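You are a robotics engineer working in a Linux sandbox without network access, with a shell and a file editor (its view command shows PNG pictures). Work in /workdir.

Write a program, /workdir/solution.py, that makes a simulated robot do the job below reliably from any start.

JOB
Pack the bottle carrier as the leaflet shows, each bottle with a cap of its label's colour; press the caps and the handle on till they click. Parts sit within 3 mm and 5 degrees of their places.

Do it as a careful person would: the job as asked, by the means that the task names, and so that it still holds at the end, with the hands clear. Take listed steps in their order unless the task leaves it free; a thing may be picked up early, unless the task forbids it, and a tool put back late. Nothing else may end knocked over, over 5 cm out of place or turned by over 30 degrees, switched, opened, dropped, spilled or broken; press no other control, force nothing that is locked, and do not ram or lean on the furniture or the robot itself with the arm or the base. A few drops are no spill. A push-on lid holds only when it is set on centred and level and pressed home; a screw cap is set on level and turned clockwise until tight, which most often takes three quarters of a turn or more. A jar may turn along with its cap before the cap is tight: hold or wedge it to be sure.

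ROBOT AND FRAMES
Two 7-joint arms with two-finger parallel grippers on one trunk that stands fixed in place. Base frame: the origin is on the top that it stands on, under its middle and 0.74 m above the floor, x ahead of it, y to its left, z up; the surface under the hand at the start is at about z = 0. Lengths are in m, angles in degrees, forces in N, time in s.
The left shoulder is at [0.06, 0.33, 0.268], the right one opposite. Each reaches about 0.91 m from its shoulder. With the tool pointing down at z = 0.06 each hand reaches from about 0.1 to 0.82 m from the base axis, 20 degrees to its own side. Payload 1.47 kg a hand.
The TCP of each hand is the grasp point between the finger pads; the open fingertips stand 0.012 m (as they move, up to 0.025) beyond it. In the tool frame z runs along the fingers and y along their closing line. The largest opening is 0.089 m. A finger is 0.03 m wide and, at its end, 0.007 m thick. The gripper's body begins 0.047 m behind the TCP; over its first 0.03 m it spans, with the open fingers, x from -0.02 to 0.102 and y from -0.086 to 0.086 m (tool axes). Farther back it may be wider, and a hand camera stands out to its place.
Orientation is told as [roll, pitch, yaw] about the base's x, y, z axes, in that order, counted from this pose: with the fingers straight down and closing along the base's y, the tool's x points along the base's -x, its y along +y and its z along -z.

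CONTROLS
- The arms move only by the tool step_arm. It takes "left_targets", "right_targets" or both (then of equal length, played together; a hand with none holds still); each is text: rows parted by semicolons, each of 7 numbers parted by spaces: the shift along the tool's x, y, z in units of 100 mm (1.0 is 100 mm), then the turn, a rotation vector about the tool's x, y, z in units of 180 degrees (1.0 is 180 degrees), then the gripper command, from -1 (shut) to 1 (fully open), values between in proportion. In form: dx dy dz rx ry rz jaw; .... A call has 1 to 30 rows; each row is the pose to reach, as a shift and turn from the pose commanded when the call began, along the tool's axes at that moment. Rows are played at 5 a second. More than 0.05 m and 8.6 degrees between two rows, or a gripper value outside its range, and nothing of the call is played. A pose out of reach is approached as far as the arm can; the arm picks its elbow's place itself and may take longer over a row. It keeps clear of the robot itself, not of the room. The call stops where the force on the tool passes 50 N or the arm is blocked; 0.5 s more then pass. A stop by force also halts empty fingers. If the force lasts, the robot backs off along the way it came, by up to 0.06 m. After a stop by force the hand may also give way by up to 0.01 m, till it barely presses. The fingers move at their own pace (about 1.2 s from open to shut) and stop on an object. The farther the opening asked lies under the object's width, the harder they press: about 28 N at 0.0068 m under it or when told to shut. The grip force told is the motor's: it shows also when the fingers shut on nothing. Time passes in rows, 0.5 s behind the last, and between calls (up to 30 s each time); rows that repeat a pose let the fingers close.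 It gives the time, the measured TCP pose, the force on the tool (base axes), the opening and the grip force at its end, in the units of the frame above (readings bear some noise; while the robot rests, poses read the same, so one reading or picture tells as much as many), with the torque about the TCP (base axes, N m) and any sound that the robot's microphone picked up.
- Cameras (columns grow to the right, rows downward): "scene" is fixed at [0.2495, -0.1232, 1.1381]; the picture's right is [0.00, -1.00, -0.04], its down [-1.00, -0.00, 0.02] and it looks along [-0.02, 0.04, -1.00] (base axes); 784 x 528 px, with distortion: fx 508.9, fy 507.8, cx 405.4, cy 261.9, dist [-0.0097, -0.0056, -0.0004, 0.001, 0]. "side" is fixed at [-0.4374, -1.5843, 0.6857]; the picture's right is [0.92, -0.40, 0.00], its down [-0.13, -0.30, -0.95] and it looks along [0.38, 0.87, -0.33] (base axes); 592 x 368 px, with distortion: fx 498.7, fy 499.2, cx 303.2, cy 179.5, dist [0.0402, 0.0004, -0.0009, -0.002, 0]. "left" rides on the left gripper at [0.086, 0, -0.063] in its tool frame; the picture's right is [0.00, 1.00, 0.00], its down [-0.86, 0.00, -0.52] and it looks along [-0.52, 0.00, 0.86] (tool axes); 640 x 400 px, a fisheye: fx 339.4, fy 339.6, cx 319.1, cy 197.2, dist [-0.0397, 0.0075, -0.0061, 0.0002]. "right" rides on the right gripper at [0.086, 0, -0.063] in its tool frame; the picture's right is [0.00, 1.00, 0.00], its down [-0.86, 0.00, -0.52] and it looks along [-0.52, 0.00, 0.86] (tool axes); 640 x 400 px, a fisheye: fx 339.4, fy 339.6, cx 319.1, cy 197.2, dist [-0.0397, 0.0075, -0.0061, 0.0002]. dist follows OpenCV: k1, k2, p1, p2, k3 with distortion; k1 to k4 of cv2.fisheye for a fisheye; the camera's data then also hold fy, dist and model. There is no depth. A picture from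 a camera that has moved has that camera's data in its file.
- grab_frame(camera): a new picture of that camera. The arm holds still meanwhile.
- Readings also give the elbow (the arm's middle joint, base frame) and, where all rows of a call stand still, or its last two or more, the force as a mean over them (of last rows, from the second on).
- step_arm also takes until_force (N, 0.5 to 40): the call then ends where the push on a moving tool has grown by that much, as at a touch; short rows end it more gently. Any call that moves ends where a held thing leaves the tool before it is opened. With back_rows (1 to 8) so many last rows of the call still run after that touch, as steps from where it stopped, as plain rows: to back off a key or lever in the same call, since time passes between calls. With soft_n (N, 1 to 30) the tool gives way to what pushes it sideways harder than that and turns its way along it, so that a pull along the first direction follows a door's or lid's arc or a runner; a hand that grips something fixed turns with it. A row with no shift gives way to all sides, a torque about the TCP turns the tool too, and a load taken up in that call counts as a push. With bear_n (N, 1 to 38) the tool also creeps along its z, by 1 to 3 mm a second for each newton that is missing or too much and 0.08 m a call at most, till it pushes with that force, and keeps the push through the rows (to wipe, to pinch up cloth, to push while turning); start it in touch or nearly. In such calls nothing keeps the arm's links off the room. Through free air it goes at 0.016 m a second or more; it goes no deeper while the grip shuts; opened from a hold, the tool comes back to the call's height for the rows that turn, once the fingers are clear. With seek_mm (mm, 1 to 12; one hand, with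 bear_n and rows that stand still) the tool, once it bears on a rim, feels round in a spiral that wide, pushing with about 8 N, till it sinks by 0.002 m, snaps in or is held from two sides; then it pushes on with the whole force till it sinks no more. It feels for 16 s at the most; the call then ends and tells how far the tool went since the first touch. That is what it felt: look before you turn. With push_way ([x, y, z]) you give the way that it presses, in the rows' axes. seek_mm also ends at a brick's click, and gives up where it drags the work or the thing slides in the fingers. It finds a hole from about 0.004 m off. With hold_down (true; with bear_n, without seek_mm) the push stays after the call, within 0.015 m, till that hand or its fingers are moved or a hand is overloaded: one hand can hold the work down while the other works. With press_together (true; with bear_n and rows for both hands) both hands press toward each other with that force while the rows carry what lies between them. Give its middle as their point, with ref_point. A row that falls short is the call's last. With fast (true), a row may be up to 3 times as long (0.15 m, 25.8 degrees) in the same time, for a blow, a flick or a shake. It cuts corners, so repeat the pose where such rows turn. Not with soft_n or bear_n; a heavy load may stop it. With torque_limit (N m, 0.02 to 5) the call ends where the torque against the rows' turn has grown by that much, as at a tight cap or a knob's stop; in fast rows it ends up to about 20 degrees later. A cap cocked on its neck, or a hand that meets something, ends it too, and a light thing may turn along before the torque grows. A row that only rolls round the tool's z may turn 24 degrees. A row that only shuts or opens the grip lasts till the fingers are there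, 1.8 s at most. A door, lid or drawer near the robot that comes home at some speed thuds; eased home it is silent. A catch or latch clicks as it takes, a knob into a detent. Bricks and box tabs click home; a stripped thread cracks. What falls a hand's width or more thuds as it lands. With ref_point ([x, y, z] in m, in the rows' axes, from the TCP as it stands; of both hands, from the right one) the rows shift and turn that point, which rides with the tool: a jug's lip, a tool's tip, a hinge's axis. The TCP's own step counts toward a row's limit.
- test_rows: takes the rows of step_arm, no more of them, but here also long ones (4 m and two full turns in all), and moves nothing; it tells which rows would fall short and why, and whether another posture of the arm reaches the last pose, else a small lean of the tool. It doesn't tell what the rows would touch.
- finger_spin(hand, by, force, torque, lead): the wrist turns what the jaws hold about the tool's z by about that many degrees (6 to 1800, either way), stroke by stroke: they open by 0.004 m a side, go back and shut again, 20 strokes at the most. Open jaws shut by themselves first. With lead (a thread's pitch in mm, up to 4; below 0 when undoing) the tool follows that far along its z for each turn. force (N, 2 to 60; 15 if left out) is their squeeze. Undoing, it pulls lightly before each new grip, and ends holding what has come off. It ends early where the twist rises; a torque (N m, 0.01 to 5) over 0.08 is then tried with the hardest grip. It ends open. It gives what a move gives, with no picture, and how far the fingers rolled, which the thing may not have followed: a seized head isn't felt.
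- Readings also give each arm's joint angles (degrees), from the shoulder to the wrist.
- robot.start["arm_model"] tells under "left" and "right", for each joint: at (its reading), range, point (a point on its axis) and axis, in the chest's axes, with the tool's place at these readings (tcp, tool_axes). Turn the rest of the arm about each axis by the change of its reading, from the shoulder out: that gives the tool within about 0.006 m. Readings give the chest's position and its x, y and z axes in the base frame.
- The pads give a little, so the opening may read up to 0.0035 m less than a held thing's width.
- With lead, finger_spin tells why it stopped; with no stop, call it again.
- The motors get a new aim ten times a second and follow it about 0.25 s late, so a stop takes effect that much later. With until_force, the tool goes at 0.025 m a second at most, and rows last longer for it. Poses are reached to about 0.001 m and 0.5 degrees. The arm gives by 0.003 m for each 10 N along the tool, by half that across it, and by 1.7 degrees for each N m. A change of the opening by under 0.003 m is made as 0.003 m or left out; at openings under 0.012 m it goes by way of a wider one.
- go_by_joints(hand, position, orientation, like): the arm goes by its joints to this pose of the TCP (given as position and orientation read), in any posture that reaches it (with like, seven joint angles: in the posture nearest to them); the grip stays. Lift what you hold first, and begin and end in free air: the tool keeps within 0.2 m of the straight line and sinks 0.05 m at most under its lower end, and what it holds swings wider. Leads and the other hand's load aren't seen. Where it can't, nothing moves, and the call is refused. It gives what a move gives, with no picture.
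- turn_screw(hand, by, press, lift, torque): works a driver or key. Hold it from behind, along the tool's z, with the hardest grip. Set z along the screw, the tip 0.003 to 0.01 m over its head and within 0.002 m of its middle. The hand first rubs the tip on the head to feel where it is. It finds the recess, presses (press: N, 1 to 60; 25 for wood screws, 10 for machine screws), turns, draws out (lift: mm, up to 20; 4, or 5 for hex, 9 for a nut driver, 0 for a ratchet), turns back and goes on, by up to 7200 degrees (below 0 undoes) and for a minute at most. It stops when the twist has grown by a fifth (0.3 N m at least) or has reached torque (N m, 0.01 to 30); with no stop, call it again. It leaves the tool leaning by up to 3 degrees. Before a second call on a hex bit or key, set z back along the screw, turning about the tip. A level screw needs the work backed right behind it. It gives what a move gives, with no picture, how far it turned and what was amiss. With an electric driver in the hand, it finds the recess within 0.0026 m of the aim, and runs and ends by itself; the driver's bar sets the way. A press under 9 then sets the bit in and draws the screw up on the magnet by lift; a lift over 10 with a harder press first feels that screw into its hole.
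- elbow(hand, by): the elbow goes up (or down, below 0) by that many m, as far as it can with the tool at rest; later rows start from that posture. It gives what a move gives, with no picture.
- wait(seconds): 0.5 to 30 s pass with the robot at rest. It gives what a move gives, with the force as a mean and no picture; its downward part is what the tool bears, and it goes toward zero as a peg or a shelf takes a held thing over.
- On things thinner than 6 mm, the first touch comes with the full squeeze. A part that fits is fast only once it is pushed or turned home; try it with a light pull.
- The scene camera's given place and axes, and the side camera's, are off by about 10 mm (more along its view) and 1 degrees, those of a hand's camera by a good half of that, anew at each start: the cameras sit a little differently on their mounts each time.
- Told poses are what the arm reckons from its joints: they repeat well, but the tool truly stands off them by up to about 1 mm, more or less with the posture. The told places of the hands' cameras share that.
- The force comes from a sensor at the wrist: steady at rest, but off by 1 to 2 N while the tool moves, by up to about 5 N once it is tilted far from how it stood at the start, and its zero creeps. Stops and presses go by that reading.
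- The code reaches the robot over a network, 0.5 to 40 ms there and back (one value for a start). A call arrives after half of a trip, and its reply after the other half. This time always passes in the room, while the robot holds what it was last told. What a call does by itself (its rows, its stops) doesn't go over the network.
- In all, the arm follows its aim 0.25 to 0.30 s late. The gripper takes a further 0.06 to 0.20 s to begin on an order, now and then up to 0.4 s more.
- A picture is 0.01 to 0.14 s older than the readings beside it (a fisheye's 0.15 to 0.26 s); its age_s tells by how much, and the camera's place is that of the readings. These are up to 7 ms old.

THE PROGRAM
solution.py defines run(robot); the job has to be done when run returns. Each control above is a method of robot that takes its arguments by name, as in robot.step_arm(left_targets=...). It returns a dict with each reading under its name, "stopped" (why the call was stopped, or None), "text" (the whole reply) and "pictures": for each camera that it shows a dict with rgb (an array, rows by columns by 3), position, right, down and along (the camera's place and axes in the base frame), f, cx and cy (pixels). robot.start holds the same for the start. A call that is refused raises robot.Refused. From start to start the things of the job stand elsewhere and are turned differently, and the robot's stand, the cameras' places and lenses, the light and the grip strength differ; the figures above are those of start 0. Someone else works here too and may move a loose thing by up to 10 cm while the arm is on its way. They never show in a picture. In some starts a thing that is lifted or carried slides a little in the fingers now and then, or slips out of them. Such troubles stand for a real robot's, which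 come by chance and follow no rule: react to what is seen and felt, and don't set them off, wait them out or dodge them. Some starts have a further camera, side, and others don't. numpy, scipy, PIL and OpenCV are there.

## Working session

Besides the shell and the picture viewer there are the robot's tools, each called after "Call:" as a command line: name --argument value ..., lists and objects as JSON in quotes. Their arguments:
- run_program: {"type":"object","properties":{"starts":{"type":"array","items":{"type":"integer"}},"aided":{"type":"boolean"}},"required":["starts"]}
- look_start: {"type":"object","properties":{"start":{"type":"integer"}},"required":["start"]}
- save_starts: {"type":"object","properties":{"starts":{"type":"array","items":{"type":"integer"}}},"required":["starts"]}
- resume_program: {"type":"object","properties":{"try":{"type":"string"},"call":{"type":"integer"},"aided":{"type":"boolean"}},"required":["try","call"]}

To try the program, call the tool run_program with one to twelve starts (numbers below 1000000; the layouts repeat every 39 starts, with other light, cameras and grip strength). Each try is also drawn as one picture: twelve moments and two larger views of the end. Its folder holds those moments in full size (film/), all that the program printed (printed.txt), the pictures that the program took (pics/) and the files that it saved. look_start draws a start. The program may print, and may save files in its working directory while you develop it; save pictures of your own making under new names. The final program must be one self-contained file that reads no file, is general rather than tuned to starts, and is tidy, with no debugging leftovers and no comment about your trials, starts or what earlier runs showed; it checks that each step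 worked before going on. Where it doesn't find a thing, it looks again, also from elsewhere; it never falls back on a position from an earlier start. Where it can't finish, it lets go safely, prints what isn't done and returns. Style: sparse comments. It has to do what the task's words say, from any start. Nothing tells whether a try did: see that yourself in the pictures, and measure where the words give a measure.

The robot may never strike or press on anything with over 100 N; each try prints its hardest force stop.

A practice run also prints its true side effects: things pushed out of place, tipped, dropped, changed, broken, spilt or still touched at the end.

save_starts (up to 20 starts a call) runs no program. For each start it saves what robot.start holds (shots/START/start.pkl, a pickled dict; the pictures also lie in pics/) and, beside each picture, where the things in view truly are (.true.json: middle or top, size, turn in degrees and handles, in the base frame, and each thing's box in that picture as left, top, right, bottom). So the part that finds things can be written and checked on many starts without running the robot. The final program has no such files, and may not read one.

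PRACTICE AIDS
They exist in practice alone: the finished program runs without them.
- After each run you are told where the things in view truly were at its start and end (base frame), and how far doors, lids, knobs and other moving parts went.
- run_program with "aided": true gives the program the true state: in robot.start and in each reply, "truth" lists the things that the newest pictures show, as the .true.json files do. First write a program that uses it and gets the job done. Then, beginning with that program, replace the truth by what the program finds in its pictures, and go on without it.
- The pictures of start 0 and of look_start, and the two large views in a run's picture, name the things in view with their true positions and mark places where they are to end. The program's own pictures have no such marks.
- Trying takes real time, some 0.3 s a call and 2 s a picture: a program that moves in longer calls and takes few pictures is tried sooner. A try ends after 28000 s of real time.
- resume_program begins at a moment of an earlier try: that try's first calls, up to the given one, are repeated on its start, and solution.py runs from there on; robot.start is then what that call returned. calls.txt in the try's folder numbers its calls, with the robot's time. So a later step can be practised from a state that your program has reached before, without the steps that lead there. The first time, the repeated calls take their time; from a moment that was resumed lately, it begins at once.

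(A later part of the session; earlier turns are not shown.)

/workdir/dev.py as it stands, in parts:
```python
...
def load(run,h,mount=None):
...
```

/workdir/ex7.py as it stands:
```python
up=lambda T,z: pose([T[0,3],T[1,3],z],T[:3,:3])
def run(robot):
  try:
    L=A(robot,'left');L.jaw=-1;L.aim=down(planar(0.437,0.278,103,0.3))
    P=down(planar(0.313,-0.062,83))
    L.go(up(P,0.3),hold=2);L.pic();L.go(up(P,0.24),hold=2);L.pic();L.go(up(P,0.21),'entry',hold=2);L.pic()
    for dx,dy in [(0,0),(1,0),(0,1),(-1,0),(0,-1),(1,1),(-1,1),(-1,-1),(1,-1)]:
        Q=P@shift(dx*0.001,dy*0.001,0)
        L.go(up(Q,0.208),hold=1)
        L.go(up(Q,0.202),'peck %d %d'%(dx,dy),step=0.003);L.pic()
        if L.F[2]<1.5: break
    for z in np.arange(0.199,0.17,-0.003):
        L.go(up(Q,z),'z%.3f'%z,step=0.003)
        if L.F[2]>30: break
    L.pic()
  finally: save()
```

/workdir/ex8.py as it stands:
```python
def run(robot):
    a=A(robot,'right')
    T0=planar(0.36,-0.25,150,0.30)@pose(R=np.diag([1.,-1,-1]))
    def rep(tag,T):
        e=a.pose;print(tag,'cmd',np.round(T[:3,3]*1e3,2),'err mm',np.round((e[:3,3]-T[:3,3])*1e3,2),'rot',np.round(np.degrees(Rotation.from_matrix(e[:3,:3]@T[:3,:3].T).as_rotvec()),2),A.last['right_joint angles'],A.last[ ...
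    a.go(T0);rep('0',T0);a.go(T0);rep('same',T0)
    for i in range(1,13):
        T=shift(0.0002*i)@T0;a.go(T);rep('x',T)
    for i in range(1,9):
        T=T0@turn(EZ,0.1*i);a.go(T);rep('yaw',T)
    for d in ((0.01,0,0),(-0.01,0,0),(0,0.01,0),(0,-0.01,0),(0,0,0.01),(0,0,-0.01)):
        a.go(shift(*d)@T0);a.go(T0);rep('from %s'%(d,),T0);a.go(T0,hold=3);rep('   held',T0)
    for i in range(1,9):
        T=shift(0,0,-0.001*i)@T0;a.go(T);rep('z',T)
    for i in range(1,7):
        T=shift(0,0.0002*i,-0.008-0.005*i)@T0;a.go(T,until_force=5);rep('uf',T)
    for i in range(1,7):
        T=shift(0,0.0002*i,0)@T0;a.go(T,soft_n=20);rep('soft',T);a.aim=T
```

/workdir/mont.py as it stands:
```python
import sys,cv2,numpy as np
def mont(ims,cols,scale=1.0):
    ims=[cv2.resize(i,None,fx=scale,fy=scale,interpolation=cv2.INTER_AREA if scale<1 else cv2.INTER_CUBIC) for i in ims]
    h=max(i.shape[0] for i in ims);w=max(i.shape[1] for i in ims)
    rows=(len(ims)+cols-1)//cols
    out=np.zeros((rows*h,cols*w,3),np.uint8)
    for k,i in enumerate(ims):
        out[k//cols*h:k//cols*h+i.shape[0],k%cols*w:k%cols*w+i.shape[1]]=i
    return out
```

```bash
cd /workdir; cat src/g_arm.py src/h_world.py src/i_survey.py
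```

```text
# ---------------------------------------------------------------- moving an arm

class Trouble(Exception):
    """A step did not go as planned."""


class Arm:
    def __init__(self, robot, hand):
        self.robot, self.hand, self.reply = robot, hand, robot.start
        self.aim, self.opening = self.pose, self.gap
        self.mount = Guess(np.eye(4), (0.004, 0.004, 0.009, 0.5, 0.5, 0.5))
        self.load = None
        self.way = None
        self.parked = False
        self.snaps = 0
        self.wrist_sense = np.sign(robot.start["arm_model"][hand]["axis"][6][2])

    @property
    def pose(self):
        return read_pose(self.reply, self.hand)

    @property
    def gap(self):
        return self.reply[self.hand + "_finger_gap"]

    @property
    def wrench(self):
        return np.r_[self.reply[self.hand + "_wrist_force"], self.reply[self.hand + "_wrist_torque"]]

    @property
    def bearing(self):
        """Where the tool is aimed, with the wrist's turn counted on the side that its joint is on."""
        b = bearing(self.hand, self.aim)
        joint = self.wrist_sense * self.reply[self.hand + "_joint angles"][6]
        b[3] += 360 * np.round((joint - b[3]) / 360)
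        return b

    def call(self, control, **arguments):
        try:
            return getattr(self.robot, control)(**arguments)
        except self.robot.Refused as refusal:
            raise Trouble(f"{control} was refused: {refusal}")

    def rows(self, path):
        jaw = np.clip(self.opening / 0.0444 - 1, -1, 1)
        moves = [to_vec(inv(self.aim) @ T) for T in path]
        text = "; ".join(" ".join(f"{x:.5f}" for x in (*v[:3] * 10, *v[3:] / np.pi, jaw)) for v in moves)
        return {self.hand + "_targets": text}

    def play(self, path, **options):
        """Runs along the poses; tells whether a touch ended it."""
        self.parked = False
        for first in range(0, len(path), 30):
            part = path[first:first + 30]
            self.reply = self.call("step_arm", **self.rows(part), **options)
            self.snaps += any(sound in str(self.reply.get("heard")) for sound in ("snap", "click"))
            stopped = self.reply["stopped"]
            if stopped and "row's line" in stopped:
                ends = [self.aim] + part
                line = [blend(A, B, s) for A, B in zip(ends, ends[1:]) for s in np.linspace(0, 1, 81)]
                self.aim = min(line, key=lambda T, p=self.pose[:3, 3]: np.linalg.norm(T[:3, 3] - p))
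                return True
            if stopped:
                self.aim = self.pose
                raise Trouble(f"the {self.hand} arm stopped: {stopped}")
            self.aim = part[-1]
        return False

    def line(self, T, step=0.04, **options):
        far, turned = apart(self.aim, T)
        n = int(max(1, np.ceil(far / step), np.ceil(turned / 7.5)))
        return self.play([blend(self.aim, T, (i + 1) / n) for i in range(n)], **options)

    def arrive(self):
        """In free air the hand has to be where it is aimed."""
        wanted = self.aim
        for _ in range(2):
            far, turned = apart(self.pose, wanted)
            if far < 0.003 and turned < 1.5:
                return
            self.aim = self.pose
            self.line(wanted)
        if apart(self.pose, wanted)[0] > 0.003 or apart(self.pose, wanted)[1] > 1.5:
            self.aim = self.pose
            raise Trouble(f"the {self.hand} hand fell short")

    def move(self, T):
        self.line(T)
        self.arrive()

    def feel(self, T, force, step=0.04):
        """Turns to T where it is, then goes there gently; tells whether it touched on the way."""
        turned = pose(self.aim[:3, 3], T[:3, :3])
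        if apart(self.aim, turned)[1] > 0.3:
            self.line(turned)
        self.aim = turned
        return self.line(T, step, until_force=force)

    def lower(self, T):
        if self.feel(T, 6):
            raise Trouble(f"the {self.hand} hand met something on its way down")
        self.arrive()

    def grip(self, opening):
        self.opening = opening
        self.play([self.aim])

    def look(self):
        picture = self.call("grab_frame", camera=self.hand)["pictures"][self.hand]
        return Shot(picture, self.mount, self.hand, self.pose, self.gap)

    def holds(self, kind):
        return abs(self.gap - GRIP[kind][3] + 0.001) < 0.003

    def can_play(self, path):
        keep = np.unique(np.linspace(len(path) - 1, 0, min(len(path), 30)).round().astype(int))
        return "fall short" not in self.call("test_rows", **self.rows([path[i] for i in keep]))["text"]

    def route(self, T, room, start=None):
        """Poses that lead round the shoulder to T, clear of everything; None if there is no such way."""
        a, b = self.bearing if start is None else bearing(self.hand, start), bearing(self.hand, T)
        plans = [[a, b]] if min(a[0], b[0]) > 0.26 or np.abs(a - b)[[1, 3]].max() < 15 else []
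        for far, high in ((0.7, 0), (0.5, 0), (0.6, 0.33), (0.4, 0), (0.45, 0.4), (0.3, 0), (0.3, 0.42)):
            via = [np.r_[np.clip(p[0], 0.28, far), p[1], max(a[2], b[2], high), p[3:]] for p in (a, b)]
            plans.append([a, *via, b])
        ends = [room.free([at_bearing(self.hand, *p)], self.gap, self.load) for p in (a, b)]
        for knots in plans:
            path = []
            for p, q in zip(knots, knots[1:]):
                d = np.abs(q - p)
                length = np.linalg.norm([d[0], np.radians(d[1]) * max(p[0], q[0]), d[2]])
                n = int(np.ceil(max(length / 0.04, np.hypot((q - p)[[1, 3]].sum(), d[4]) / 7.5, d[3] / 12)))
                path += [at_bearing(self.hand, *(p + (q - p) * (i + 1) / n)) for i in range(n)]
            path = path[:-1] + [T]
            spans = [np.linalg.norm(limbs(self.hand, P)[0]) for P in path]
            if max(spans) <= max(0.643, spans[0]) and room.free(path, self.gap, self.load) >= min(0.015, 0.8 * min(ends)):
                return path
        return None

    def travel(self, T, room):
        path = self.route(T, room)
        if path is None:
            raise Trouble(f"the {self.hand} hand has no clear way")
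        self.play(path)
        self.arrive()
        self.raise_elbow()

    def raise_elbow(self):
        best = SHOULDER[self.hand] + limbs(self.hand, self.aim)[1]
        if np.linalg.norm(self.reply[self.hand + "_elbow"] - best) > 0.1 and best[2] > self.reply[self.hand + "_elbow"][2]:
            self.reply = self.call("elbow", hand=self.hand, by=float(best[2] - self.reply[self.hand + "_elbow"][2]))

    def back_out(self):
        """Leaves the work by the way it came."""
        if self.way:
            (top, low), self.way = self.way, None
            rise = top[2, 3] - self.aim[2, 3]
            if rise > 0.002:
                self.move(shift(*(top - low)[:3, 3] * rise / (top - low)[2, 3]) @ self.aim)


# ---------------------------------------------------------------- what is where

class World:
    def __init__(self):
        self.things = []
        self.packed = []
        self.slots = list(RACK)
        self.due = {("leaflet", None): 1, ("carrier", None): 1, ("rack", None): 1,
                    **{(kind, colour): 2 for kind in ("bottle", "cap") for colour in COLOURS}, ("handle", None): 1}

    def all(self, kind, colour=None):
        return [t for t in self.things if (t.kind, t.colour) == (kind, colour)]

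    def one(self, kind):
        if not self.all(kind):
            raise Trouble(f"the {kind} is not to be seen")
        return self.all(kind)[0]

    def model(self, kind, colour):
        return Thing(kind, colour, parts=rack_shape(self.slots) if kind == "rack" else None)

    def contents(self):
        """What has been packed, where the carrier now stands."""
        return [t.at(carrier.T @ t.T) for carrier in self.all("carrier") for t in self.packed]

    def dividers(self):
        return [Thing(kind, T=rack.T @ shift(0, y, FLOOR)) for rack in self.all("rack") for kind, y in self.slots]

    def around(self, shot, load=None, but=None):
        """Everything that may hide a thing in this picture."""
        hand = [fingers_in(shot)] + ([load] if load else []) if shot.hand else []
        return hand + [t for t in self.things + self.contents() if t is not but]

    def room(self, hand, but=None):
        things = [t for t in self.things if t.kind != "rack"] + self.contents() + self.dividers()
        things += [Thing("rack", T=rack.T, parts=rack_shape()) for rack in self.all("rack")]
        things = [t for t in things if not but or t.kind != but.kind or apart(t.T, but.T)[0] > 0.015]
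        walls = [leaflet.T @ inv(LEAN) @ shift(y=0.22) for leaflet in self.all("leaflet")]
        return Room(hand, things, walls[0] if walls else shift(y=9))

    def follow(self, shot, thing, load=None):
        """Brings a known thing's place up to date; tells whether it is there."""
        others = [t for t in self.around(shot, load, thing) if t.hand or not overlaps(t, [thing]) or t in self.things]
        trial = thing.at(thing.T)
        if not settle(shot, trial, others) or (thing.colour and trial.merit < 0.35):
            near = thing.cloud[:, :2].max() + 0.045
            found = find(shot, thing, [t for t in others if t.hand or t in self.things],
                         lambda P: np.linalg.norm(P[:, :2] - thing.T[:2, 3], axis=1) < near)
            if not found:
                return False
            trial = found[0]
        self.put(thing, trial.T)
        return True

    @staticmethod
    def put(thing, T):
        if thing.kind == "carrier":
            T = min(copies("carrier", T), key=lambda C: apart(C, thing.T)[1])
        thing.place.T = T

    def see(self, shot, load=None):
        """Follows the things in plain view, forgets those that are gone, and looks for those that are missing."""
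        eye, confirmed = shot.camera[:3, 3], []
        for thing in list(self.things):
            seen, bare = sight_of(shot, thing, self.around(shot, load, thing))
            if thing.kind == "leaflet" or not shot.hand or seen < 0.35 or np.linalg.norm(thing.T[:3, 3] - eye) > 0.6:
                continue
            if self.follow(shot, thing, load):
                confirmed.append(thing)
            elif bare > 0.65 and seen > 0.6:
                self.forget(thing)
        table = table_in(shot)
        for (kind, colour), due in self.due.items():
            missing = due - len(self.all(kind, colour))
            if missing > 0:
                reach = 0.62 if shot.hand and kind != "leaflet" else 9
                for thing in find(shot, self.model(kind, colour), self.around(shot, load),
                                  lambda P: table(P) & (np.linalg.norm(P - eye, axis=1) < reach), missing):
                    confirmed.append(self.add(thing))
        return confirmed

    def add(self, thing):
        if thing.kind == "carrier" and self.packed:
            T, thing = thing.T, self.last_carrier
            self.put(thing, T)
        self.things.append(thing)
        return thing

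    def forget(self, thing):
        if thing in self.things:
            self.things.remove(thing)
        if thing.kind == "carrier":
            self.last_carrier = thing


# ---------------------------------------------------------------- looking round

def seat_camera(shot):
    """Finds how a hand's camera sits from the outline of the fingers."""
    tried = []
    for offset in [side + z * EZ for z in (0, 0.014, -0.012) for side in [0 * EZ, *0.007 * circle(6)]]:
        shot.mount.T = shift(*offset)
        tried.append((fit([(shot, fingers_in(shot), [])], [shot.mount], (20, 10, 5, 2.5))[0][0], shot.mount.T))
        if tried[-1][0] > 0.75:
            break
    shot.mount.T = max(tried, key=lambda t: t[0])[1]


def viewpoints(point, height):
    """Tool poses from whose camera, at that height, the point is in plain view; each with its pitch."""
    for yaw, pitch in itertools.product(range(0, 360, 20), (0, 20, 35)):
        R = (turn(EZ, yaw) @ FLIP @ turn(EY, pitch))[:3, :3]
        ray = R @ (-0.34, 0, 0.94)
        yield pose(point + ray * (height - point[2]) / ray[2] - R @ LENS[:3, 3], R), pitch


def colour_order(shot, leaflet, others):
    """The colours of the leaflet's view from above, left to right; None unless they are plain to see."""
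    sheet = leaflet.at(leaflet.T)
    if not settle(shot, sheet, others):
        return None
    spots = np.array([[(x, y, 0) + 0.005 * d for y in (0.026, 0.07) for d in circle(4)] for x in (0.077, 0.107, 0.137)])
    uv = shot.project(apply(sheet.T, spots))
    votes = np.array([(sample(shot.looks[colour], uv) * shot.inside(uv)).mean(1) for colour in COLOURS])
    order = tuple(COLOURS[i] for i in votes.argmax(0))
    return order if len(set(order)) == 3 and votes.max(0).min() > 0.7 else None


class Survey:
    """The two arms and what they know of the table."""

    def __init__(self, robot):
        self.robot, self.world = robot, World()
        self.arms = {hand: Arm(robot, hand) for hand in HANDS}
        self.order = None
        self.checked = []

    def look(self, arm):
        shot = arm.look()
        self.checked += self.world.see(shot, arm.load)
        for leaflet in self.world.all("leaflet"):
            self.order = self.order or colour_order(shot, leaflet, [fingers_in(shot)])
        return shot

    def look_from_above(self):
        picture = self.arms["left"].call("grab_frame", camera="scene")["pictures"]["scene"]
        self.world.see(Shot(picture, Guess(np.eye(4), (0,) * 6)))

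    def park(self, arm):
        if arm.parked:
            return
        arm.back_out()
        room, side = self.world.room(arm.hand), np.sign(SHOULDER[arm.hand][1])
        for azimuth in (70, 45, 95, 20, 0, -20):
            T = at_bearing(arm.hand, 0.4, side * azimuth, 0.36)
            if room.free([T], arm.gap, arm.load) >= 0.03 and arm.route(T, room):
                arm.travel(T, room)
                break
        arm.parked = True

    def make_room_for(self, arm):
        for other in self.arms.values():
            if other is not arm:
                self.park(other)

    def view(self, point, height, hands=HANDS, wrist=None):
        """Takes a hand's camera to where it sees the point; gives the picture, or None."""
        rooms = {hand: self.world.room(hand) for hand in hands}
        options = [(strain(hand, T) + pitch / 25 + 0.5 * self.arms[hand].parked
                    + (0 if wrist is None else abs(bearing(hand, T)[3] - wrist) / 15), (self.arms[hand], T))
                   for hand in hands for T, pitch in viewpoints(point, height)]
        clear = cheapest(options, lambda o: 0 if rooms[o[0].hand].free([o[1]], o[0].gap, o[0].load) > 0.02 else np.inf)
        for _, (arm, T) in itertools.islice(clear, 4):
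            self.make_room_for(arm)
            path = arm.route(T, rooms[arm.hand])
            if path and arm.can_play(path):
                arm.travel(T, rooms[arm.hand])
                return self.look(arm)
        return None

    def calibrate(self, arm):
        """Refines how the camera sits, from pictures of the carrier and the fingers taken from several sides."""
        shots = []
        for wrist, height, opening in 2 * ((-100, 0.36, 0.0888), (-30, 0.29, 0.0888), (40, 0.36, 0.03), (110, 0.29, 0.06)):
            carrier, arm.opening = self.need("carrier")[0], opening
            before, self.checked = carrier.T, [t for t in self.checked if t is not carrier]
            shot = self.view(apply(carrier.T, (0, 0, 0.05)), height, [arm.hand], wrist)
            if apart(carrier.T, before)[0] > 0.015:
                shots = []
            if shot and carrier in self.checked:
                shots.append(shot)
            if len(shots) == 4:
                break
        if len(shots) > 1:
            views = [(shot, carrier, self.world.around(shot, but=carrier)) for shot in shots]
            views += [(shot, fingers_in(shot), []) for shot in shots]
            free = [arm.mount, resting(carrier, up=0.0007)]
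            fit(views, free, (12, 7, 4))
            fit(views, free + [shot.error for shot in shots], (3, 2.5))
            carrier.place.T = planar(*carrier.T[:2, 3], yaw_of(carrier.T))

    def need(self, kind, colour=None):
        """The things of a kind; searches the table while none is known."""
        world = self.world
        if not world.all(kind, colour):
            for arm in self.arms.values():
                self.park(arm)
            self.look_from_above()
        for r, azimuth, hand in itertools.product((0.3, 0.62), (-45, 10, 65, -100), HANDS):
            if not world.all(kind, colour):
                point = at_bearing(hand, r, azimuth * np.sign(SHOULDER[hand][1]), 0)[:3, 3]
                self.view(point, 0.42, [hand])
        if not world.all(kind, colour):
            raise Trouble(f"no {Thing(kind, colour)} was found")
        return world.all(kind, colour)

    def prepare(self):
        for arm in self.arms.values():
            seat_camera(arm.look())
            self.look(arm)
        self.look_from_above()
        for arm in self.arms.values():
            self.park(arm)
        self.look_from_above()
        self.need("leaflet")
        for arm in self.arms.values():
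            self.calibrate(arm)
            for thing in list(self.world.things):
                nearest = min(HANDS, key=lambda hand: bearing(hand, thing.T)[0])
                if nearest == arm.hand and thing not in self.checked and thing.kind != "leaflet":
                    self.view(thing.T[:3, 3], 0.42)
        leaflet = self.world.one("leaflet")
        if not self.order:
            self.view(apply(leaflet.T, (0.1, 0.05, 0)), 0.4)
        carrier = self.need("carrier")[0]
        carrier.place.T = max(copies("carrier", carrier.T), key=lambda T: T[:3, 0] @ leaflet.T[:3, 0])
```

```bash
cd /workdir; cat src/j_job.py src/z_dev.py; cat build.sh; sed -n 160,180p runs/017_start13/calls.txt | cut -c1-400
```

```text
# ---------------------------------------------------------------- the job

CAP_SEAT, HANDLE_SEAT = 0.1024, 0.1677
ENTRY = {"long": RIM - FLOOR, "short": RIM - FLOOR, "bottle": RIM - FLOOR, "cap": 0.125 - CAP_SEAT,
         "handle": PEG - HANDLE_SEAT}  # how far above its seat a part first meets the carrier
LET_GO = {"long": 0.032, "short": 0.005}
SIDEWAYS = 0.0005 * np.array([0, 1, -1, 0, 2, -2, 1, -1, 3, -3, 4, -4])
SPIRAL = np.r_[[0 * EZ], 0.001 * circle(4), 0.002 * circle(8)]


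def steps_for(order):
    """Each part with its seat in the carrier's frame, in the leaflet's order."""
    cells = [(colour, shift(CELL_X * (i - 1), y, FLOOR)) for i, colour in enumerate(order) for y in both(CELL_Y)]
    return ([Thing("long", T=shift(z=FLOOR))] + [Thing("short", T=planar(x, 0, 90, FLOOR)) for x in both(CELL_Y)]
            + [Thing("bottle", colour, T) for colour, T in cells]
            + [Thing("cap", colour, T @ shift(z=CAP_SEAT)) for colour, T in cells]
            + [Thing("handle", T=shift(z=HANDLE_SEAT))])


def measure(shot, thing, others, side, degrees):
    """The place of a thing in a close picture, which has to show it about where it is expected."""
    trial = thing.at(thing.T)
    share, length = fit([(shot, trial, others)], [resting(trial, side, degrees, 0.0006, 0.05)], (10, 5, 2.5))[0]
    if share < 0.3 or length < 15:
        raise Trouble(f"the {thing} is not where it was")
    return trial.T


class Job(Survey):
    def ways_to_put(self, room, kind, seat, G):
        low = shift(z=LET_GO.get(kind, 0)) @ seat
        ways = [way_to_put(F @ G, OVER - low[2, 3]) for F in copies(kind, low)]
        return room.visits(ways, GRIP[kind][3] + 0.008)

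    def choose_grip(self, things, step):
        """Yields an arm, a thing, the pitch and the way to take it so that it can be put in its seat."""
        kind, seat, ways = step.kind, self.world.one("carrier").T @ step.T, {}
        room = functools.cache(self.world.room)

        @functools.cache
        def putting(hand, pitch):
            return next(self.ways_to_put(room(hand), kind, seat, grip_on(kind, pitch)), (np.inf,))[0]

        def taking(option):
            hand, thing, pitch = option
            if not np.isfinite(putting(hand, pitch)):
                return np.inf
            G, lift = grip_on(kind, pitch), OVER - thing.T[2, 3]
            found = room(hand, thing).visits([way_to_take(F @ G, lift) for F in copies(kind, thing.T)], GRIP[kind][4])
            cost, first = next(found, (np.inf, None))
            ways[option] = itertools.chain([first], (way for _, way in itertools.islice(found, 1)))
            return cost + putting(hand, pitch)

        options = [(abs(pitch) / 20 + 0.3 * self.arms[hand].parked, (hand, thing, pitch))
                   for hand in HANDS for thing in things for pitch in PITCHES]
        for _, option in cheapest(options, taking):
            for way in ways[option]:
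                yield self.arms[option[0]], option[1], option[2], way

    def supply(self, step):
        if step.kind in HALF:
            self.need("rack")
            return [t for t in self.world.dividers() if t.kind == step.kind]
        return self.need(step.kind, step.colour)

    def go_over(self, step):
        """Brings a hand over a part for this step; gives the arm, the part and the tool's pose on it."""
        world = self.world
        for _ in range(4):
            self.need("carrier")
            for arm, thing, pitch, way in itertools.islice(self.choose_grip(self.supply(step), step), 16):
                self.make_room_for(arm)
                room, arm.opening = world.room(arm.hand), GRIP[step.kind][4]
                path = arm.route(way[0], room)
                if path and arm.can_play(path + [way[1]]):
                    break
            else:
                raise Trouble(f"no hand can take the {step}")
            arm.travel(way[0], room)
            before, self.checked = thing.T, []
            G = inv(before) @ way[1]
            self.look(arm)
            source = world.one("rack") if step.kind in HALF else thing
            if source not in self.checked:
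                world.forget(source)
                continue
            thing = min(self.supply(step), key=lambda t: apart(t.T, before)[0])
            grasp = min((F @ G for F in copies(step.kind, thing.T)), key=lambda T: apart(T, way[1])[1])
            way = way_to_take(grasp, OVER - thing.T[2, 3])
            if apart(thing.T, before)[0] < 0.02 and next(world.room(arm.hand, thing).visits([way], arm.opening), None):
                arm.way = way
                return arm, thing.at(grasp @ inv(grip_on(step.kind, pitch))), grip_on(step.kind, pitch), source
        raise Trouble(f"the {step} was not found where it was looked for")

    def take(self, step):
        world, kind = self.world, step.kind
        arm, thing, G, source = self.go_over(step)
        arm.move(arm.way[0])
        arm.lower(thing.T @ G @ shift(z=-0.04))
        shot = arm.look()
        others = world.around(shot, but=source) + [t for t in world.dividers() if apart(t.T, thing.T)[0] > 0.02]
        T = measure(shot, thing, others, 0.003, 2 * (kind not in ("bottle", "cap")))
        arm.move(T @ G @ shift(z=-0.025))
        arm.lower(T @ G)
        arm.grip(0)
        if not arm.holds(kind):
            arm.grip(GRIP[kind][4])
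            raise Trouble(f"the fingers did not close on the {step}")
        held = inv(G) @ from_vec(to_vec(G @ inv(arm.pose) @ T) * (1, 0, 1, 0, 1, 0))
        arm.load, arm.taken_from = Thing(kind, step.colour, held, hand=arm.hand), T
        try:
            arm.back_out()
        finally:
            self.check_grip(arm)
        if kind in HALF:
            world.slots.remove(min(world.slots, key=lambda slot: abs(slot[1] - apply(inv(source.T), T[:3, 3])[1])))
            world.things[world.things.index(source)] = world.model("rack", None).at(source.T)
        else:
            world.forget(source)
        world.due[source.kind, source.colour] -= kind not in HALF
        return arm

    def check_grip(self, arm):
        if not arm.holds(arm.load.kind):
            load, arm.load = arm.load, None
            raise Trouble(f"the {load} left the fingers")

    def check_load(self, arm, shot):
        """Measures how the part lies in the fingers."""
        self.check_grip(arm)
        load = arm.load
        load.place.expect((0.002, 0.0004, 0.001, 0.3, 1.5, 0.1))
        share, _ = fit([(shot, load, [fingers_in(shot)])], [load.place], (8, 4, 2.5))[0]
        return share

    def go_to_seat(self, arm, step):
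        """Brings the part close over its seat; gives the seat as the hand's camera measures it there."""
        world, kind = self.world, step.kind
        self.check_load(arm, arm.look())
        for _ in range(4):
            carrier = self.need("carrier")[0]
            room, before = world.room(arm.hand), carrier.T
            self.make_room_for(arm)
            for _, way in itertools.islice(self.ways_to_put(room, kind, before @ step.T, inv(arm.load.T)), 6):
                path = arm.route(way[0], room)
                if path and arm.can_play(path + [way[1]]):
                    break
            else:
                raise Trouble(f"the {step} cannot be brought to its seat")
            arm.travel(way[0], room)
            local = min(copies(kind, step.T), key=lambda F: apart(before @ F, way[1] @ arm.load.T)[1])
            self.checked = []
            shot = arm.look()
            self.check_load(arm, shot)
            self.checked += world.see(shot, arm.load)
            if carrier not in self.checked:
                world.forget(carrier)
            elif apart(carrier.T, before)[0] < 0.012:
                break
        else:
            raise Trouble("the carrier was not found where it was looked for")
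        arm.way = way
        over = shift(z=ENTRY[kind] + (0.025 if kind == "cap" else 0.008)) @ carrier.T @ local @ inv(arm.load.T)
        arm.move(pose((*over[:2, 3], arm.aim[2, 3]), over[:3, :3]))
        arm.lower(over)
        shot = arm.look()
        self.check_grip(arm)
        C = measure(shot, carrier, world.around(shot, arm.load, carrier), 0.0012, 0.4)
        carrier.place.T = planar(*C[:2, 3], yaw_of(C))
        if kind == "cap":
            bottle = Thing("bottle", step.colour, C @ local @ shift(z=-CAP_SEAT))
            bottle.parts = bottle.parts[-1:]
            return measure(shot, bottle, [fingers_in(shot), arm.load], 0.0015, 0) @ shift(z=CAP_SEAT)
        return C @ local

    def height(self, arm, seat, point=(0, 0, 0)):
        """How far a point of the load is above the level of its seat."""
        return apply(inv(seat) @ arm.pose @ arm.load.T, point)[2]

    def aim_load(self, arm, L, point):
        """Brings the load to the pose L, till that point of it is as near sideways as the arm gets."""
        T = L @ inv(arm.load.T)
        for _ in range(3):
            arm.line(T)
            miss = apply(inv(L) @ arm.pose @ arm.load.T, point) - point
            if abs(miss[1]) < 0.0003:
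                break
            T = shift(*L[:3, 1] * -miss[1]) @ T

    def slot_in(self, arm, seat):
        """Sets one corner of a divider in its groove, then the other, and lowers it."""
        kind, held = arm.load.kind, inv(arm.load.T)
        near, far, rim = HALF[kind] * EX, -HALF[kind] * EX, ENTRY[kind]
        tilt = np.degrees(0.003 / HALF[kind])

        def corner_at(x, y, z, pitch, yaw=0.0):
            return seat @ shift(HALF[kind] + x, y, rim + z) @ turn(EZ, yaw) @ turn(EY, pitch) @ shift(-HALF[kind])

        for y in SIDEWAYS:
            self.aim_load(arm, corner_at(-0.0008, y, 0.002, tilt), near)
            free = arm.wrench
            arm.line(shift(z=-0.0055) @ arm.aim)
            self.note("near", y, arm, seat, near, free)
            if (arm.wrench - free)[2] < 1.5:
                break
            arm.line(shift(z=0.0055) @ arm.aim)
        else:
            raise Trouble(f"the {arm.load} did not find its groove")
        y = apply(inv(seat) @ arm.pose @ arm.load.T, near)[1]
        for side in SIDEWAYS * 1.6:
            yaw = np.degrees((y - side) / 2 / HALF[kind])
            arm.line(corner_at(0.0005, y, -0.004, tilt, yaw) @ held)
            free = arm.wrench
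            arm.line(shift(z=-0.005) @ arm.aim)
            self.note("far", side, arm, seat, far, free)
            if abs((arm.wrench - free)[3:] @ seat[:3, 1]) < 0.05:
                break
        else:
            raise Trouble(f"the {arm.load} did not find its second groove")
        arm.line(corner_at(0, y, -0.008, 0, yaw) @ held)
        low = corner_at(0, y, LET_GO[kind] - rim, 0, yaw)
        for offset in SPIRAL * 0.7:
            arm.line(shift(*offset) @ pose((*(low @ held)[:2, 3], arm.aim[2, 3]), arm.aim[:3, :3]))
            touched = arm.feel(shift(*offset) @ low @ held, 4, 0.003)
            self.note("down", offset[0], arm, seat, 0 * EX, free)
            if not touched:
                return
            arm.line(shift(z=0.002) @ arm.aim)
        raise Trouble(f"the {arm.load} sticks")

    def push_in(self, arm, seat):
        """Feels for the opening, and lowers the part till it rests within reach of its seat."""
        kind, held = arm.load.kind, inv(arm.load.T)
        for offset in SPIRAL:
            here = shift(*offset) @ seat
            arm.line(shift(z=ENTRY[kind] + 0.003) @ here @ held)
            free = arm.wrench
            if not arm.feel(shift(z=ENTRY[kind] - 0.007) @ here @ held, 3.5, 0.0015):
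                arm.feel(shift(z=-0.003) @ here @ held, 5, 0.004)
            self.note("push", offset[0], arm, seat, 0 * EX, free)
            if self.height(arm, seat) < 0.005:
                return
            arm.line(pose((*arm.aim[:2, 3], (shift(z=ENTRY[kind] + 0.003) @ here @ held)[2, 3]), arm.aim[:3, :3]))
        raise Trouble(f"the {arm.load} did not go in")

    def note(self, *a):
        pass

    def let_go(self, arm):
        arm.grip(GRIP[arm.load.kind][3] + 0.008)
        arm.load = None
        arm.back_out()

    def press(self, arm, point, force):
        """Presses on a point of the carrier's frame with the fingertips; gives how far above it they stopped."""
        world = self.world
        at, room = apply(world.one("carrier").T, point), world.room(arm.hand)
        arm.opening, ways = 0.0, []
        for yaw, pitch in itertools.product(range(0, 360, 15), (0, -15, 15, 30)):
            T = planar(*at[:2], yaw, at[2] + 0.006) @ FLIP @ turn(EY, pitch) @ shift(-0.013 * np.sign(-pitch), 0, -tip(0))
            ways.append(way_to_put(T, OVER - at[2] + 0.01))
        for _, way in itertools.islice(room.visits(ways, 0.0), 6):
            path = arm.route(way[0], room)
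            if path and arm.can_play(path + [way[1]]):
                break
        else:
            raise Trouble("the fingertips cannot get there")
        arm.travel(way[0], room)
        arm.grip(0)
        arm.way = way
        arm.feel(way[1], force, 0.01) or arm.feel(shift(z=-0.012 - 0.0007 * force) @ way[1], force, 0.0015)
        height = arm.pose[2, 3] - way[1][2, 3] + 0.006
        arm.back_out()
        return height

    def pack(self, step):
        kind = step.kind
        arm = next((arm for arm in self.arms.values() if arm.load), None) or self.take(step)
        seat = self.go_to_seat(arm, step)
        snaps = arm.snaps
        self.slot_in(arm, seat) if kind in HALF else self.push_in(arm, seat)
        if kind in ("cap", "handle") and arm.snaps == snaps:
            arm.feel(shift(z=-0.014) @ arm.aim, 17, 0.001)
        self.world.packed.append(step)
        self.let_go(arm)
        if kind in HALF:
            self.note("height", self.press(arm, apply(step.T, (0.012, 0, HEIGHT[kind])), 8), arm)
        elif kind != "bottle" and arm.snaps == snaps:
            self.note("height", self.press(arm, apply(step.T, (0, 0, HEIGHT[kind])), 38), arm)

    def work(self):
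        self.prepare()
        for step in steps_for(self.order or COLOURS):
            for _ in range(3):
                try:
                    self.pack(step)
                    break
                except Trouble as trouble:
                    print(f"{step}: {trouble}")
                    for arm in self.arms.values():
                        arm.back_out()
            else:
                return
        for arm in self.arms.values():
            self.park(arm)


def run(robot):
    Job(robot).work()


# ---- development only
import pickle, time, traceback, os
np.set_printoptions(suppress=True, precision=2, linewidth=220)
DEV = dict(n=0, t=0, job=None, pics=0, cpu=time.process_time())
def pv(T): v = to_vec(T); return np.r_[v[:3] * 1e3, np.degrees(v[3:])].round(2)
def say(*a): print(f"[{DEV['n']} t{DEV['t']:.0f} p{DEV['pics']}]", *a, flush=True)
_call = Arm.call
def call(self, control, **k):
    r = _call(self, control, **k); DEV['n'] += 1; DEV['t'] = r.get('time', DEV['t'])
    if r.get('heard'): say('   heard', r['heard'])
    if control == 'test_rows' and 'short' in r['text']: say('   test_rows', r['text'][:150])
    if control == 'elbow': say('   elbow', self.hand, k['by'], r[self.hand + '_elbow'])
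    if control == 'grab_frame': DEV['pics'] += 1; DEV['pic'] = r['pictures'][k['camera']]
    return r
Arm.call = call
_look = Arm.look
def look(self):
    s = _look(self); j = DEV['job']; s.n = DEV['pics']; w = j.world
    ok, jpg = cv2.imencode('.png', DEV['pic']['rgb'][..., ::-1])
    pickle.dump(dict(pic={**DEV['pic'], 'rgb': None}, png=jpg, hand=self.hand, tool=s.base, gap=s.gap, mount=self.mount.T, slots=list(w.slots), due=dict(w.due),
                     things=[(t.kind, t.colour, t.T) for t in w.things], packed=[(t.kind, t.colour, t.T) for t in w.packed],
                     load=self.load and (self.load.kind, self.load.colour, self.load.T)), open(f"s{s.n:03d}.pkl", 'wb'))
    return s
Arm.look = look
def wrap(cls, name, show):
    f = getattr(cls, name) if cls else globals()[name]
    def g(*a, **k):
        r = f(*a, **k); m = show(r, *a)
        if m: say(name, *m)
        return r
    setattr(cls, name, g) if cls else globals().__setitem__(name, g)
def brief(t): return f"{(t.colour or '')[:1]}{t.kind[:3]}({t.T[0,3]*1e3:.0f},{t.T[1,3]*1e3:.0f})"
_see = World.see
def see(self, shot, load=None):
    old = {id(t): (t, t.T) for t in self.things}; r = _see(self, shot, load)
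    m = ['+' + brief(t) for t in self.things if id(t) not in old] + ['-' + brief(t) for t, _ in old.values() if t not in self.things]
    m += ['~' + brief(t) + '%.0f' % (1e3 * apart(t.T, T)[0]) for t, T in old.values() if apart(t.T, T)[0] > 0.008]
    if m: say('see', shot.hand, *m)
    return r
World.see = see
wrap(Survey, 'calibrate', lambda r, s, arm: (arm.hand, pv(arm.mount.T), pv(s.world.one('carrier').T)))
wrap(Survey, 'prepare', lambda r, s: (s.order, *[brief(t) for t in s.world.things]))
wrap(Job, 'go_over', lambda r, s, step: ('=====', str(step), r[0].hand, brief(r[1]), bearing(r[0].hand, r[0].way[1])))
wrap(Job, 'check_load', lambda r, s, arm, shot: (round(r, 2), pv(arm.load.T @ FLIP), arm.gap))
wrap(Job, 'go_to_seat', lambda r, s, arm, step: (bearing(arm.hand, arm.aim),))
wrap(None, 'measure', lambda r, shot, thing, *a: (str(thing), pv(inv(thing.T) @ r)))
def note(self, what, x, arm, seat=None, point=None, free=None):
    if seat is None: return say('  ', what, round(x * 1e3, 1))
    w = arm.wrench - free; R = seat[:3, :3]
    say('  ', what, round(x * 1e3, 1), 'at', (apply(inv(seat) @ arm.pose @ arm.load.T, point) - point) * 1e3, 'rot', pv(inv(seat) @ arm.pose @ arm.load.T)[3:], 'F', w[:3] @ R, 'M', w[3:] @ R)
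Job.note = note
_init = Survey.__init__
def init(self, robot): _init(self, robot); DEV['job'] = self
Survey.__init__ = init
_run = run
def run(robot):
    try: _run(robot)
    except Exception: traceback.print_exc(file=__import__('sys').stdout)
    say('end cpu', round(time.process_time() - DEV['cpu']))
#!/bin/bash
cd /workdir
if [ "$1" = final ]; then cat src/[a-y]_*.py > solution.py; else cat src/[a-z]_*.py > solution.py; fi
python -m py_compile solution.py && python -m pyflakes solution.py 2>/dev/null | head; wc -l solution.py
160 251.1 s test_rows
161 253.6 s step_arm
162 253.6 s grab_frame
163 254.9 s step_arm
164 261.9 s step_arm
165 261.9 s grab_frame
166 262.7 s step_arm
167 264.3 s step_arm
168 265.7 s step_arm
169 266.6 s step_arm
170 268.2 s step_arm
171 268.5 s test_rows
172 269.2 s step_arm
173 269.3 s grab_frame
174 270.5 s step_arm
175 277.5 s step_arm
176 277.5 s grab_frame
177 278.4 s step_arm
178 279.9 s step_arm
179 281.3 s step_arm
180 282.5 s step_arm
```

```bash
cd /workdir; ls runs/017_start13 | head -80; cat dev.py; grep -n "finger_gap" -r runs/0*/printed.txt | head -5; python - <<'E'
import pickle,glob
for f in sorted(glob.glob('runs/017_start13/s03*.pkl')):
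    d=pickle.load(open(f,'rb')); print(f,d['gap'],d['tool'][:3,3])
E
```

```text
calls.txt
film
film.png
pics
printed.txt
s001.pkl
s002.pkl
s003.pkl
s004.pkl
s007.pkl
s008.pkl
s009.pkl
s010.pkl
s011.pkl
s012.pkl
s013.pkl
s014.pkl
s015.pkl
s016.pkl
s017.pkl
s018.pkl
s019.pkl
s020.pkl
s021.pkl
s022.pkl
s023.pkl
s024.pkl
s025.pkl
s026.pkl
s027.pkl
s028.pkl
s029.pkl
s030.pkl
s031.pkl
s032.pkl
s033.pkl
s034.pkl
s035.pkl
s036.pkl
s037.pkl
s038.pkl
solution.py
import glob,pickle,sys,time
exec(''.join(open(f).read() for f in sorted(glob.glob('/workdir/src/[a-y]_*.py'))))
from mont import mont
def load(run,h,mount=None):
    L=pickle.load(open(glob.glob(f'/workdir/runs/{run}*/log.pkl')[0],'rb'));out=[];last=None;cmd=None
    mount=mount or Guess(np.eye(4),(0.006,)*3+(0.6,)*3)
    for n,k,r in L:
        if n=='grab_frame':
            if h in r['pictures']:
                s=Shot(r['pictures'][h],mount,h if h in HANDS else None,read_pose(last,h) if h in HANDS else None,last.get(h+'_finger_gap',0));s.rgb=r['pictures'][h]['rgb'].astype(np.float32);s.read=last;s.cmd=cmd;out.append(s)
        else:
            last=r
            if 'cmd' in r: cmd=pose(*r['cmd'])
    return out
def bgr(s,sc=1,gamma=0.75):
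    im=(255*(s.rgb[...,::-1]/255)**gamma).astype(np.uint8)
    return cv2.resize(im,None,fx=sc,fy=sc,interpolation=cv2.INTER_CUBIC) if sc!=1 else im.copy()
def dots(im,uv,sc,col):
    for u in uv:
        if np.all(abs(u)<5000): cv2.circle(im,tuple(np.round(((u+0.5)*sc-0.5)*16).astype(int)),12,col,-1,cv2.LINE_AA,4)
np.set_printoptions(suppress=True,precision=2,linewidth=200)
def rect(s,O,A,B,ar,br,res=0.00025,step=0.01,gamma=0.7):
    a=np.arange(ar[0],ar[1],res);b=np.arange(br[1],br[0],-res)
    P=np.array(O)+a[None,:,None]*np.array(A)+b[:,None,None]*np.array(B)
    uv=s.project(P).astype(np.float32)
    im=cv2.remap(bgr(s,1,gamma),uv[...,0],uv[...,1],cv2.INTER_CUBIC)
    if not step: return im
    ov=im.copy()
    for v in np.arange(np.ceil(ar[0]/step),ar[1]/step)*step:
        x=int(round((v-ar[0])/res));cv2.line(ov,(x,0),(x,im.shape[0]),(255,255,0),1);cv2.putText(im,'%d'%round(v*1e3),(x+1,10),0,0.35,(0,255,255))
    for v in np.arange(np.ceil(br[0]/step),br[1]/step)*step:
        y=int(round((br[1]-v)/res));cv2.line(ov,(0,y),(im.shape[1],y),(255,255,0),1);cv2.putText(im,'%d'%round(v*1e3),(0,y-1),0,0.35,(0,255,255))
    return cv2.addWeighted(im,0.75,ov,0.25,0)

import json
def start_shot(k,cam):
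    st=pickle.load(open(f'/workdir/shots/{k}/start.pkl','rb'));hand=cam if cam in HANDS else None
    s=Shot(st['pictures'][cam],Guess(np.eye(4),(0.004,)*3+(0.5,)*3 if hand else (0.01,0.01,0.015,1,1,1)),hand,read_pose(st,cam) if hand else None,st.get(cam+'_finger_gap',0))
    s.rgb=st['pictures'][cam]['rgb'].astype(np.float32);s.st=st
    s.truth={}
    for c in st['pictures']:
        for t in json.load(open(f'/workdir/shots/{k}/pics/000_{c}.true.json'))['things']: s.truth[(t['name'],*t['centre'])]=t
    s.truth=list(s.truth.values())
    return s
def classes(s):
    col=dict(table=(70,70,70),red=(0,0,255),blue=(255,80,0),green=(0,255,0),wood=(0,170,230),paper=(255,255,255))
    return np.clip(sum(s.looks[k][...,None]*np.array(c) for k,c in col.items()),0,255).astype(np.uint8)
def overlay(s,views,sc=1.5,reach=2.5,im=None):
    im=bgr(s,sc) if im is None else im
    for sh,th,ot in views:
        if sh is not s: continue
        X,out,e,tr=edges_of(s,th,ot,reach)
        dots(im,s.pixel(X),sc,(0,0,255));dots(im,e[tr>0.5],sc,(255,255,0))
    return im
def pv(T): v=to_vec(T);return np.r_[v[:3]*1e3,np.degrees(v[3:])].round(2)
def sd(g): v=np.sqrt(np.diag(g.cover));return np.r_[v[:3]*1e3,np.degrees(v[3:])].round(2)
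runs/003_start13/printed.txt:2:dict_keys(['stopped', 'text', 'time', 'left_position', 'left_orientation', 'left_wrist_force', 'left_wrist_torque', 'left_finger_gap', 'left_finger_force', 'left_joint angles', 'left_elbow', 'right_position', 'right_orientation', 'right_wrist_force', 'right_wrist_torque', 'right_finger_gap', 'right_finger_force', 'right_joint angles', 'right_elbow', 'chest position', 'chest axes', 'truth', 'pictures', 'arm_model'])
runs/003_start13/printed.txt:9:left_finger_gap: 0.0887
runs/003_start13/printed.txt:17:right_finger_gap: 0.0887
runs/003_start13/printed.txt:23:chest axes: [[1.0, 0.0001, 0.0], [-0.0001, 1.0, 0.0], [0.0, 0.0, 1.0]] dict_keys(['stopped', 'text', 'time', 'left_position', 'left_orientation', 'left_wrist_force', 'left_wrist_torque', 'left_finger_gap', 'left_finger_force', 'left_joint angles', 'left_elbow', 'right_position', 'right_orientation', 'right_wrist_force', 'right_wrist_torque', 'right_finger_gap', 'right_finger_force', 'right_joint angles', 'right_elbow', "left joints allow a turn about the tool's z of", 'chest position', 'chest axes', 'truth', 'pictures']) dict_keys([])
runs/005_start13/printed.txt:76:left_finger_gap: 0.0887
runs/017_start13/s030.pkl 0.0047 [ 0.3999 -0.1673  0.2712]
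runs/017_start13/s031.pkl 0.0047 [ 0.3057 -0.1395  0.2699]
runs/017_start13/s032.pkl 0.0047 [ 0.3047 -0.1397  0.1496]
runs/017_start13/s033.pkl 0.036 [0.4018 0.0345 0.323 ]
runs/017_start13/s034.pkl 0.036 [0.3999 0.0341 0.1624]
runs/017_start13/s035.pkl 0.0365 [0.4002 0.0342 0.3225]
runs/017_start13/s036.pkl 0.0365 [0.4011 0.034  0.1625]
runs/017_start13/s037.pkl 0.0365 [0.4008 0.0334 0.3227]
runs/017_start13/s038.pkl 0.0365 [0.4001 0.0334 0.1625]
```

View /workdir/runs/017_start13/film.png

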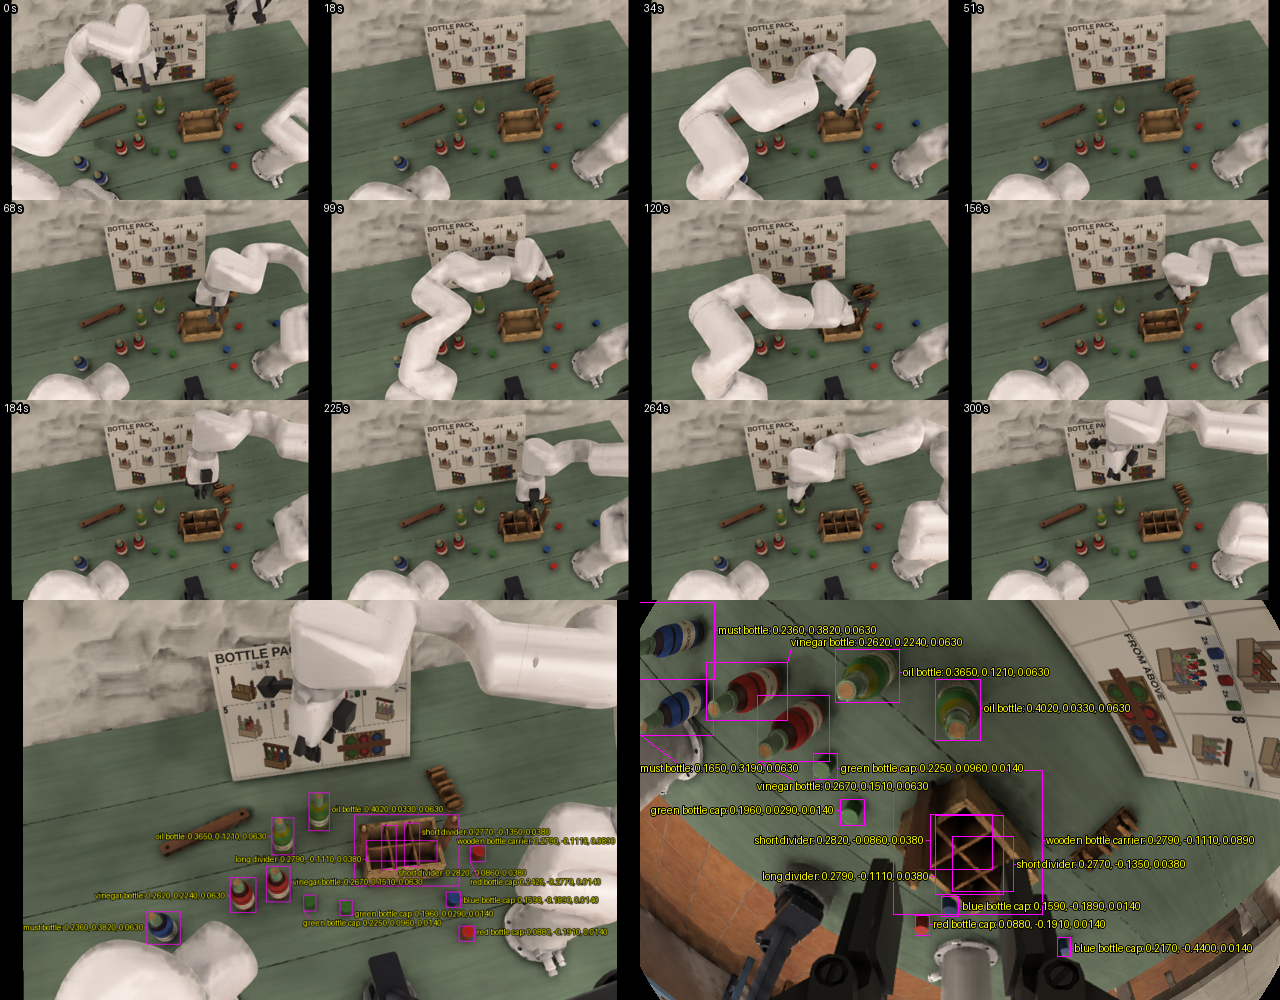

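```bash
cd /workdir; ls runs; grep -n -i "bottle" ex9.py ex8.py ex7.py | head -20; for r in 012 013 014 015 016; do echo == $r; grep -n -i "gap\| g " runs/${r}*/printed.txt | head -8 | cut -c1-200; done; python - <<'E'
import pickle,cv2,numpy as np
a=[cv2.imdecode(pickle.load(open(f'runs/017_start13/s0{n}.pkl','rb'))['png'],1) for n in (33,34)]
cv2.imwrite('v/a.png',np.vstack([cv2.resize(x,None,fx=1.6,fy=1.6) for x in a]))
E
```

```text
003_start13
004_start13
005_start13
006_start13
007_start13
008_start13
009_start13
010_start13
011_start13
012_start13
013_start13
014_start13
015_start13
016_start13
017_start13
== 012
1:1 park t 3.8 p [0.2508, 0.5995, 0.3605] [0.0, 0.0, 0.0] F [-0.1, -0.1, -0.1] M [0.0, -0.01, 0.0] gap 0.0887 0.0 |  []
2:6 grasp t 12.3 p [0.1962, 0.029, 0.0343] [0.2, 0.0, -140.1] F [0.1, 0.1, 0.4] M [-0.01, 0.01, 0.0] gap 0.0395 0.0 |  []
3:7 shut t 13.7 p [0.1962, 0.029, 0.0343] [0.1, 0.0, -140.1] F [0.1, 0.0, 0.4] M [0.0, 0.02, 0.0] gap 0.024 28.3 |  []
4:9 lift t 15.5 p [0.1962, 0.0289, 0.2206] [0.2, 0.0, -140.1] F [0.2, 0.4, 0.3] M [-0.05, 0.04, -0.01] gap 0.024 27.8 |  []
5:13 entry t 18.9 p [0.4022, 0.0334, 0.1645] [-0.2, 0.0, -140.0] F [0.2, 0.0, 0.1] M [0.0, 0.03, 0.0] gap 0.024 27.9 |  []
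6:15 z0.159 t 19.9 p [0.4025, 0.0336, 0.1595] [-0.1, 0.0, -140.0] F [-0.3, 0.1, -0.3] M [-0.02, -0.04, 0.0] gap 0.024 28.3 |  []
7:16 z0.156 t 20.9 p [0.4028, 0.0332, 0.1559] [-0.1, -0.1, -140.0] F [-0.2, 0.4, 0.1] M [-0.06, -0.02, 0.0] gap 0.024 28.1 |  []
8:17 z0.153 t 21.8 p [0.4025, 0.0331, 0.1536] [-0.2, 0.0, -140.0] F [0.0, 0.6, -0.2] M [-0.09, 0.01, 0.0] gap 0.024 28.1 |  []
== 013
1:5 entry t 85.2 p [0.3123, -0.0615, 0.2098] [0.1, 0.1, 83.1] F [0.3, -0.2, -0.6] M [0.02, 0.06, 0.0] gap 0.024 28.0 |  []
2:8 peck 0 0 t 87.2 p [0.3126, -0.0618, 0.2023] [0.1, 0.1, 83.1] F [0.2, -0.1, -0.5] M [0.01, 0.05, 0.0] gap 0.024 27.6 |  []
3:10 z0.199 t 88.2 p [0.3125, -0.0616, 0.1994] [0.1, 0.1, 83.1] F [0.1, -0.1, -0.6] M [0.01, 0.04, 0.01] gap 0.024 28.1 |  []
4:11 z0.196 t 89.2 p [0.3127, -0.0618, 0.1968] [0.0, 0.2, 83.1] F [0.3, -0.2, 1.1] M [-0.01, 0.03, 0.01] gap 0.024 27.6 |  []
5:12 z0.193 t 90.2 p [0.3129, -0.0619, 0.1966] [0.0, 0.2, 83.0] F [-0.9, 2.3, 5.9] M [0.02, 0.07, -0.03] gap 0.024 28.1 |  []
6:13 z0.190 t 91.2 p [0.3131, -0.0621, 0.1965] [0.0, 0.2, 83.1] F [-0.9, 4.0, 11.0] M [0.11, 0.08, -0.05] gap 0.024 28.0 |  []
7:14 z0.187 t 92.1 p [0.313, -0.0621, 0.1954] [0.0, 0.2, 83.1] F [-2.0, 5.3, 14.9] M [0.15, 0.08, -0.02] gap 0.024 28.0 |  ['heard: snap']
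8:15 z0.184 t 93.1 p [0.313, -0.0621, 0.1954] [0.0, 0.2, 83.1] F [-4.0, 8.6, 21.0] M [0.25, 0.14, -0.02] gap 0.024 28.0 |  []
== 014
== 015
1:1 park t 3.4 p [0.2347, -0.632, 0.3502] [0.0, 0.2, -59.7] F [0.1, -0.2, 0.3] M [0.03, 0.02, -0.01] gap 0.0887 0.1 |  []
2:2 l t 4.7 p [0.3885, 0.2105, 0.2994] [-0.1, -0.1, -19.8] F [-0.5, 0.2, -0.3] M [-0.02, -0.07, 0.0] gap 0.0395 0.1 |  []
== 016
2:1 park t 4.2 p [0.3385, -0.5985, 0.3459] [0.2, -0.3, 21.9] F [0.0, -0.1, -0.1] M [0.01, 0.02, 0.0] gap 0.0887 0.1 |  []
4:2 l t 10.4 p [0.4098, 0.3297, 0.3002] [0.0, 0.2, -179.8] F [0.1, -0.2, -0.1] M [0.04, 0.0, 0.01] gap 0.0395 0.1 |  []
```

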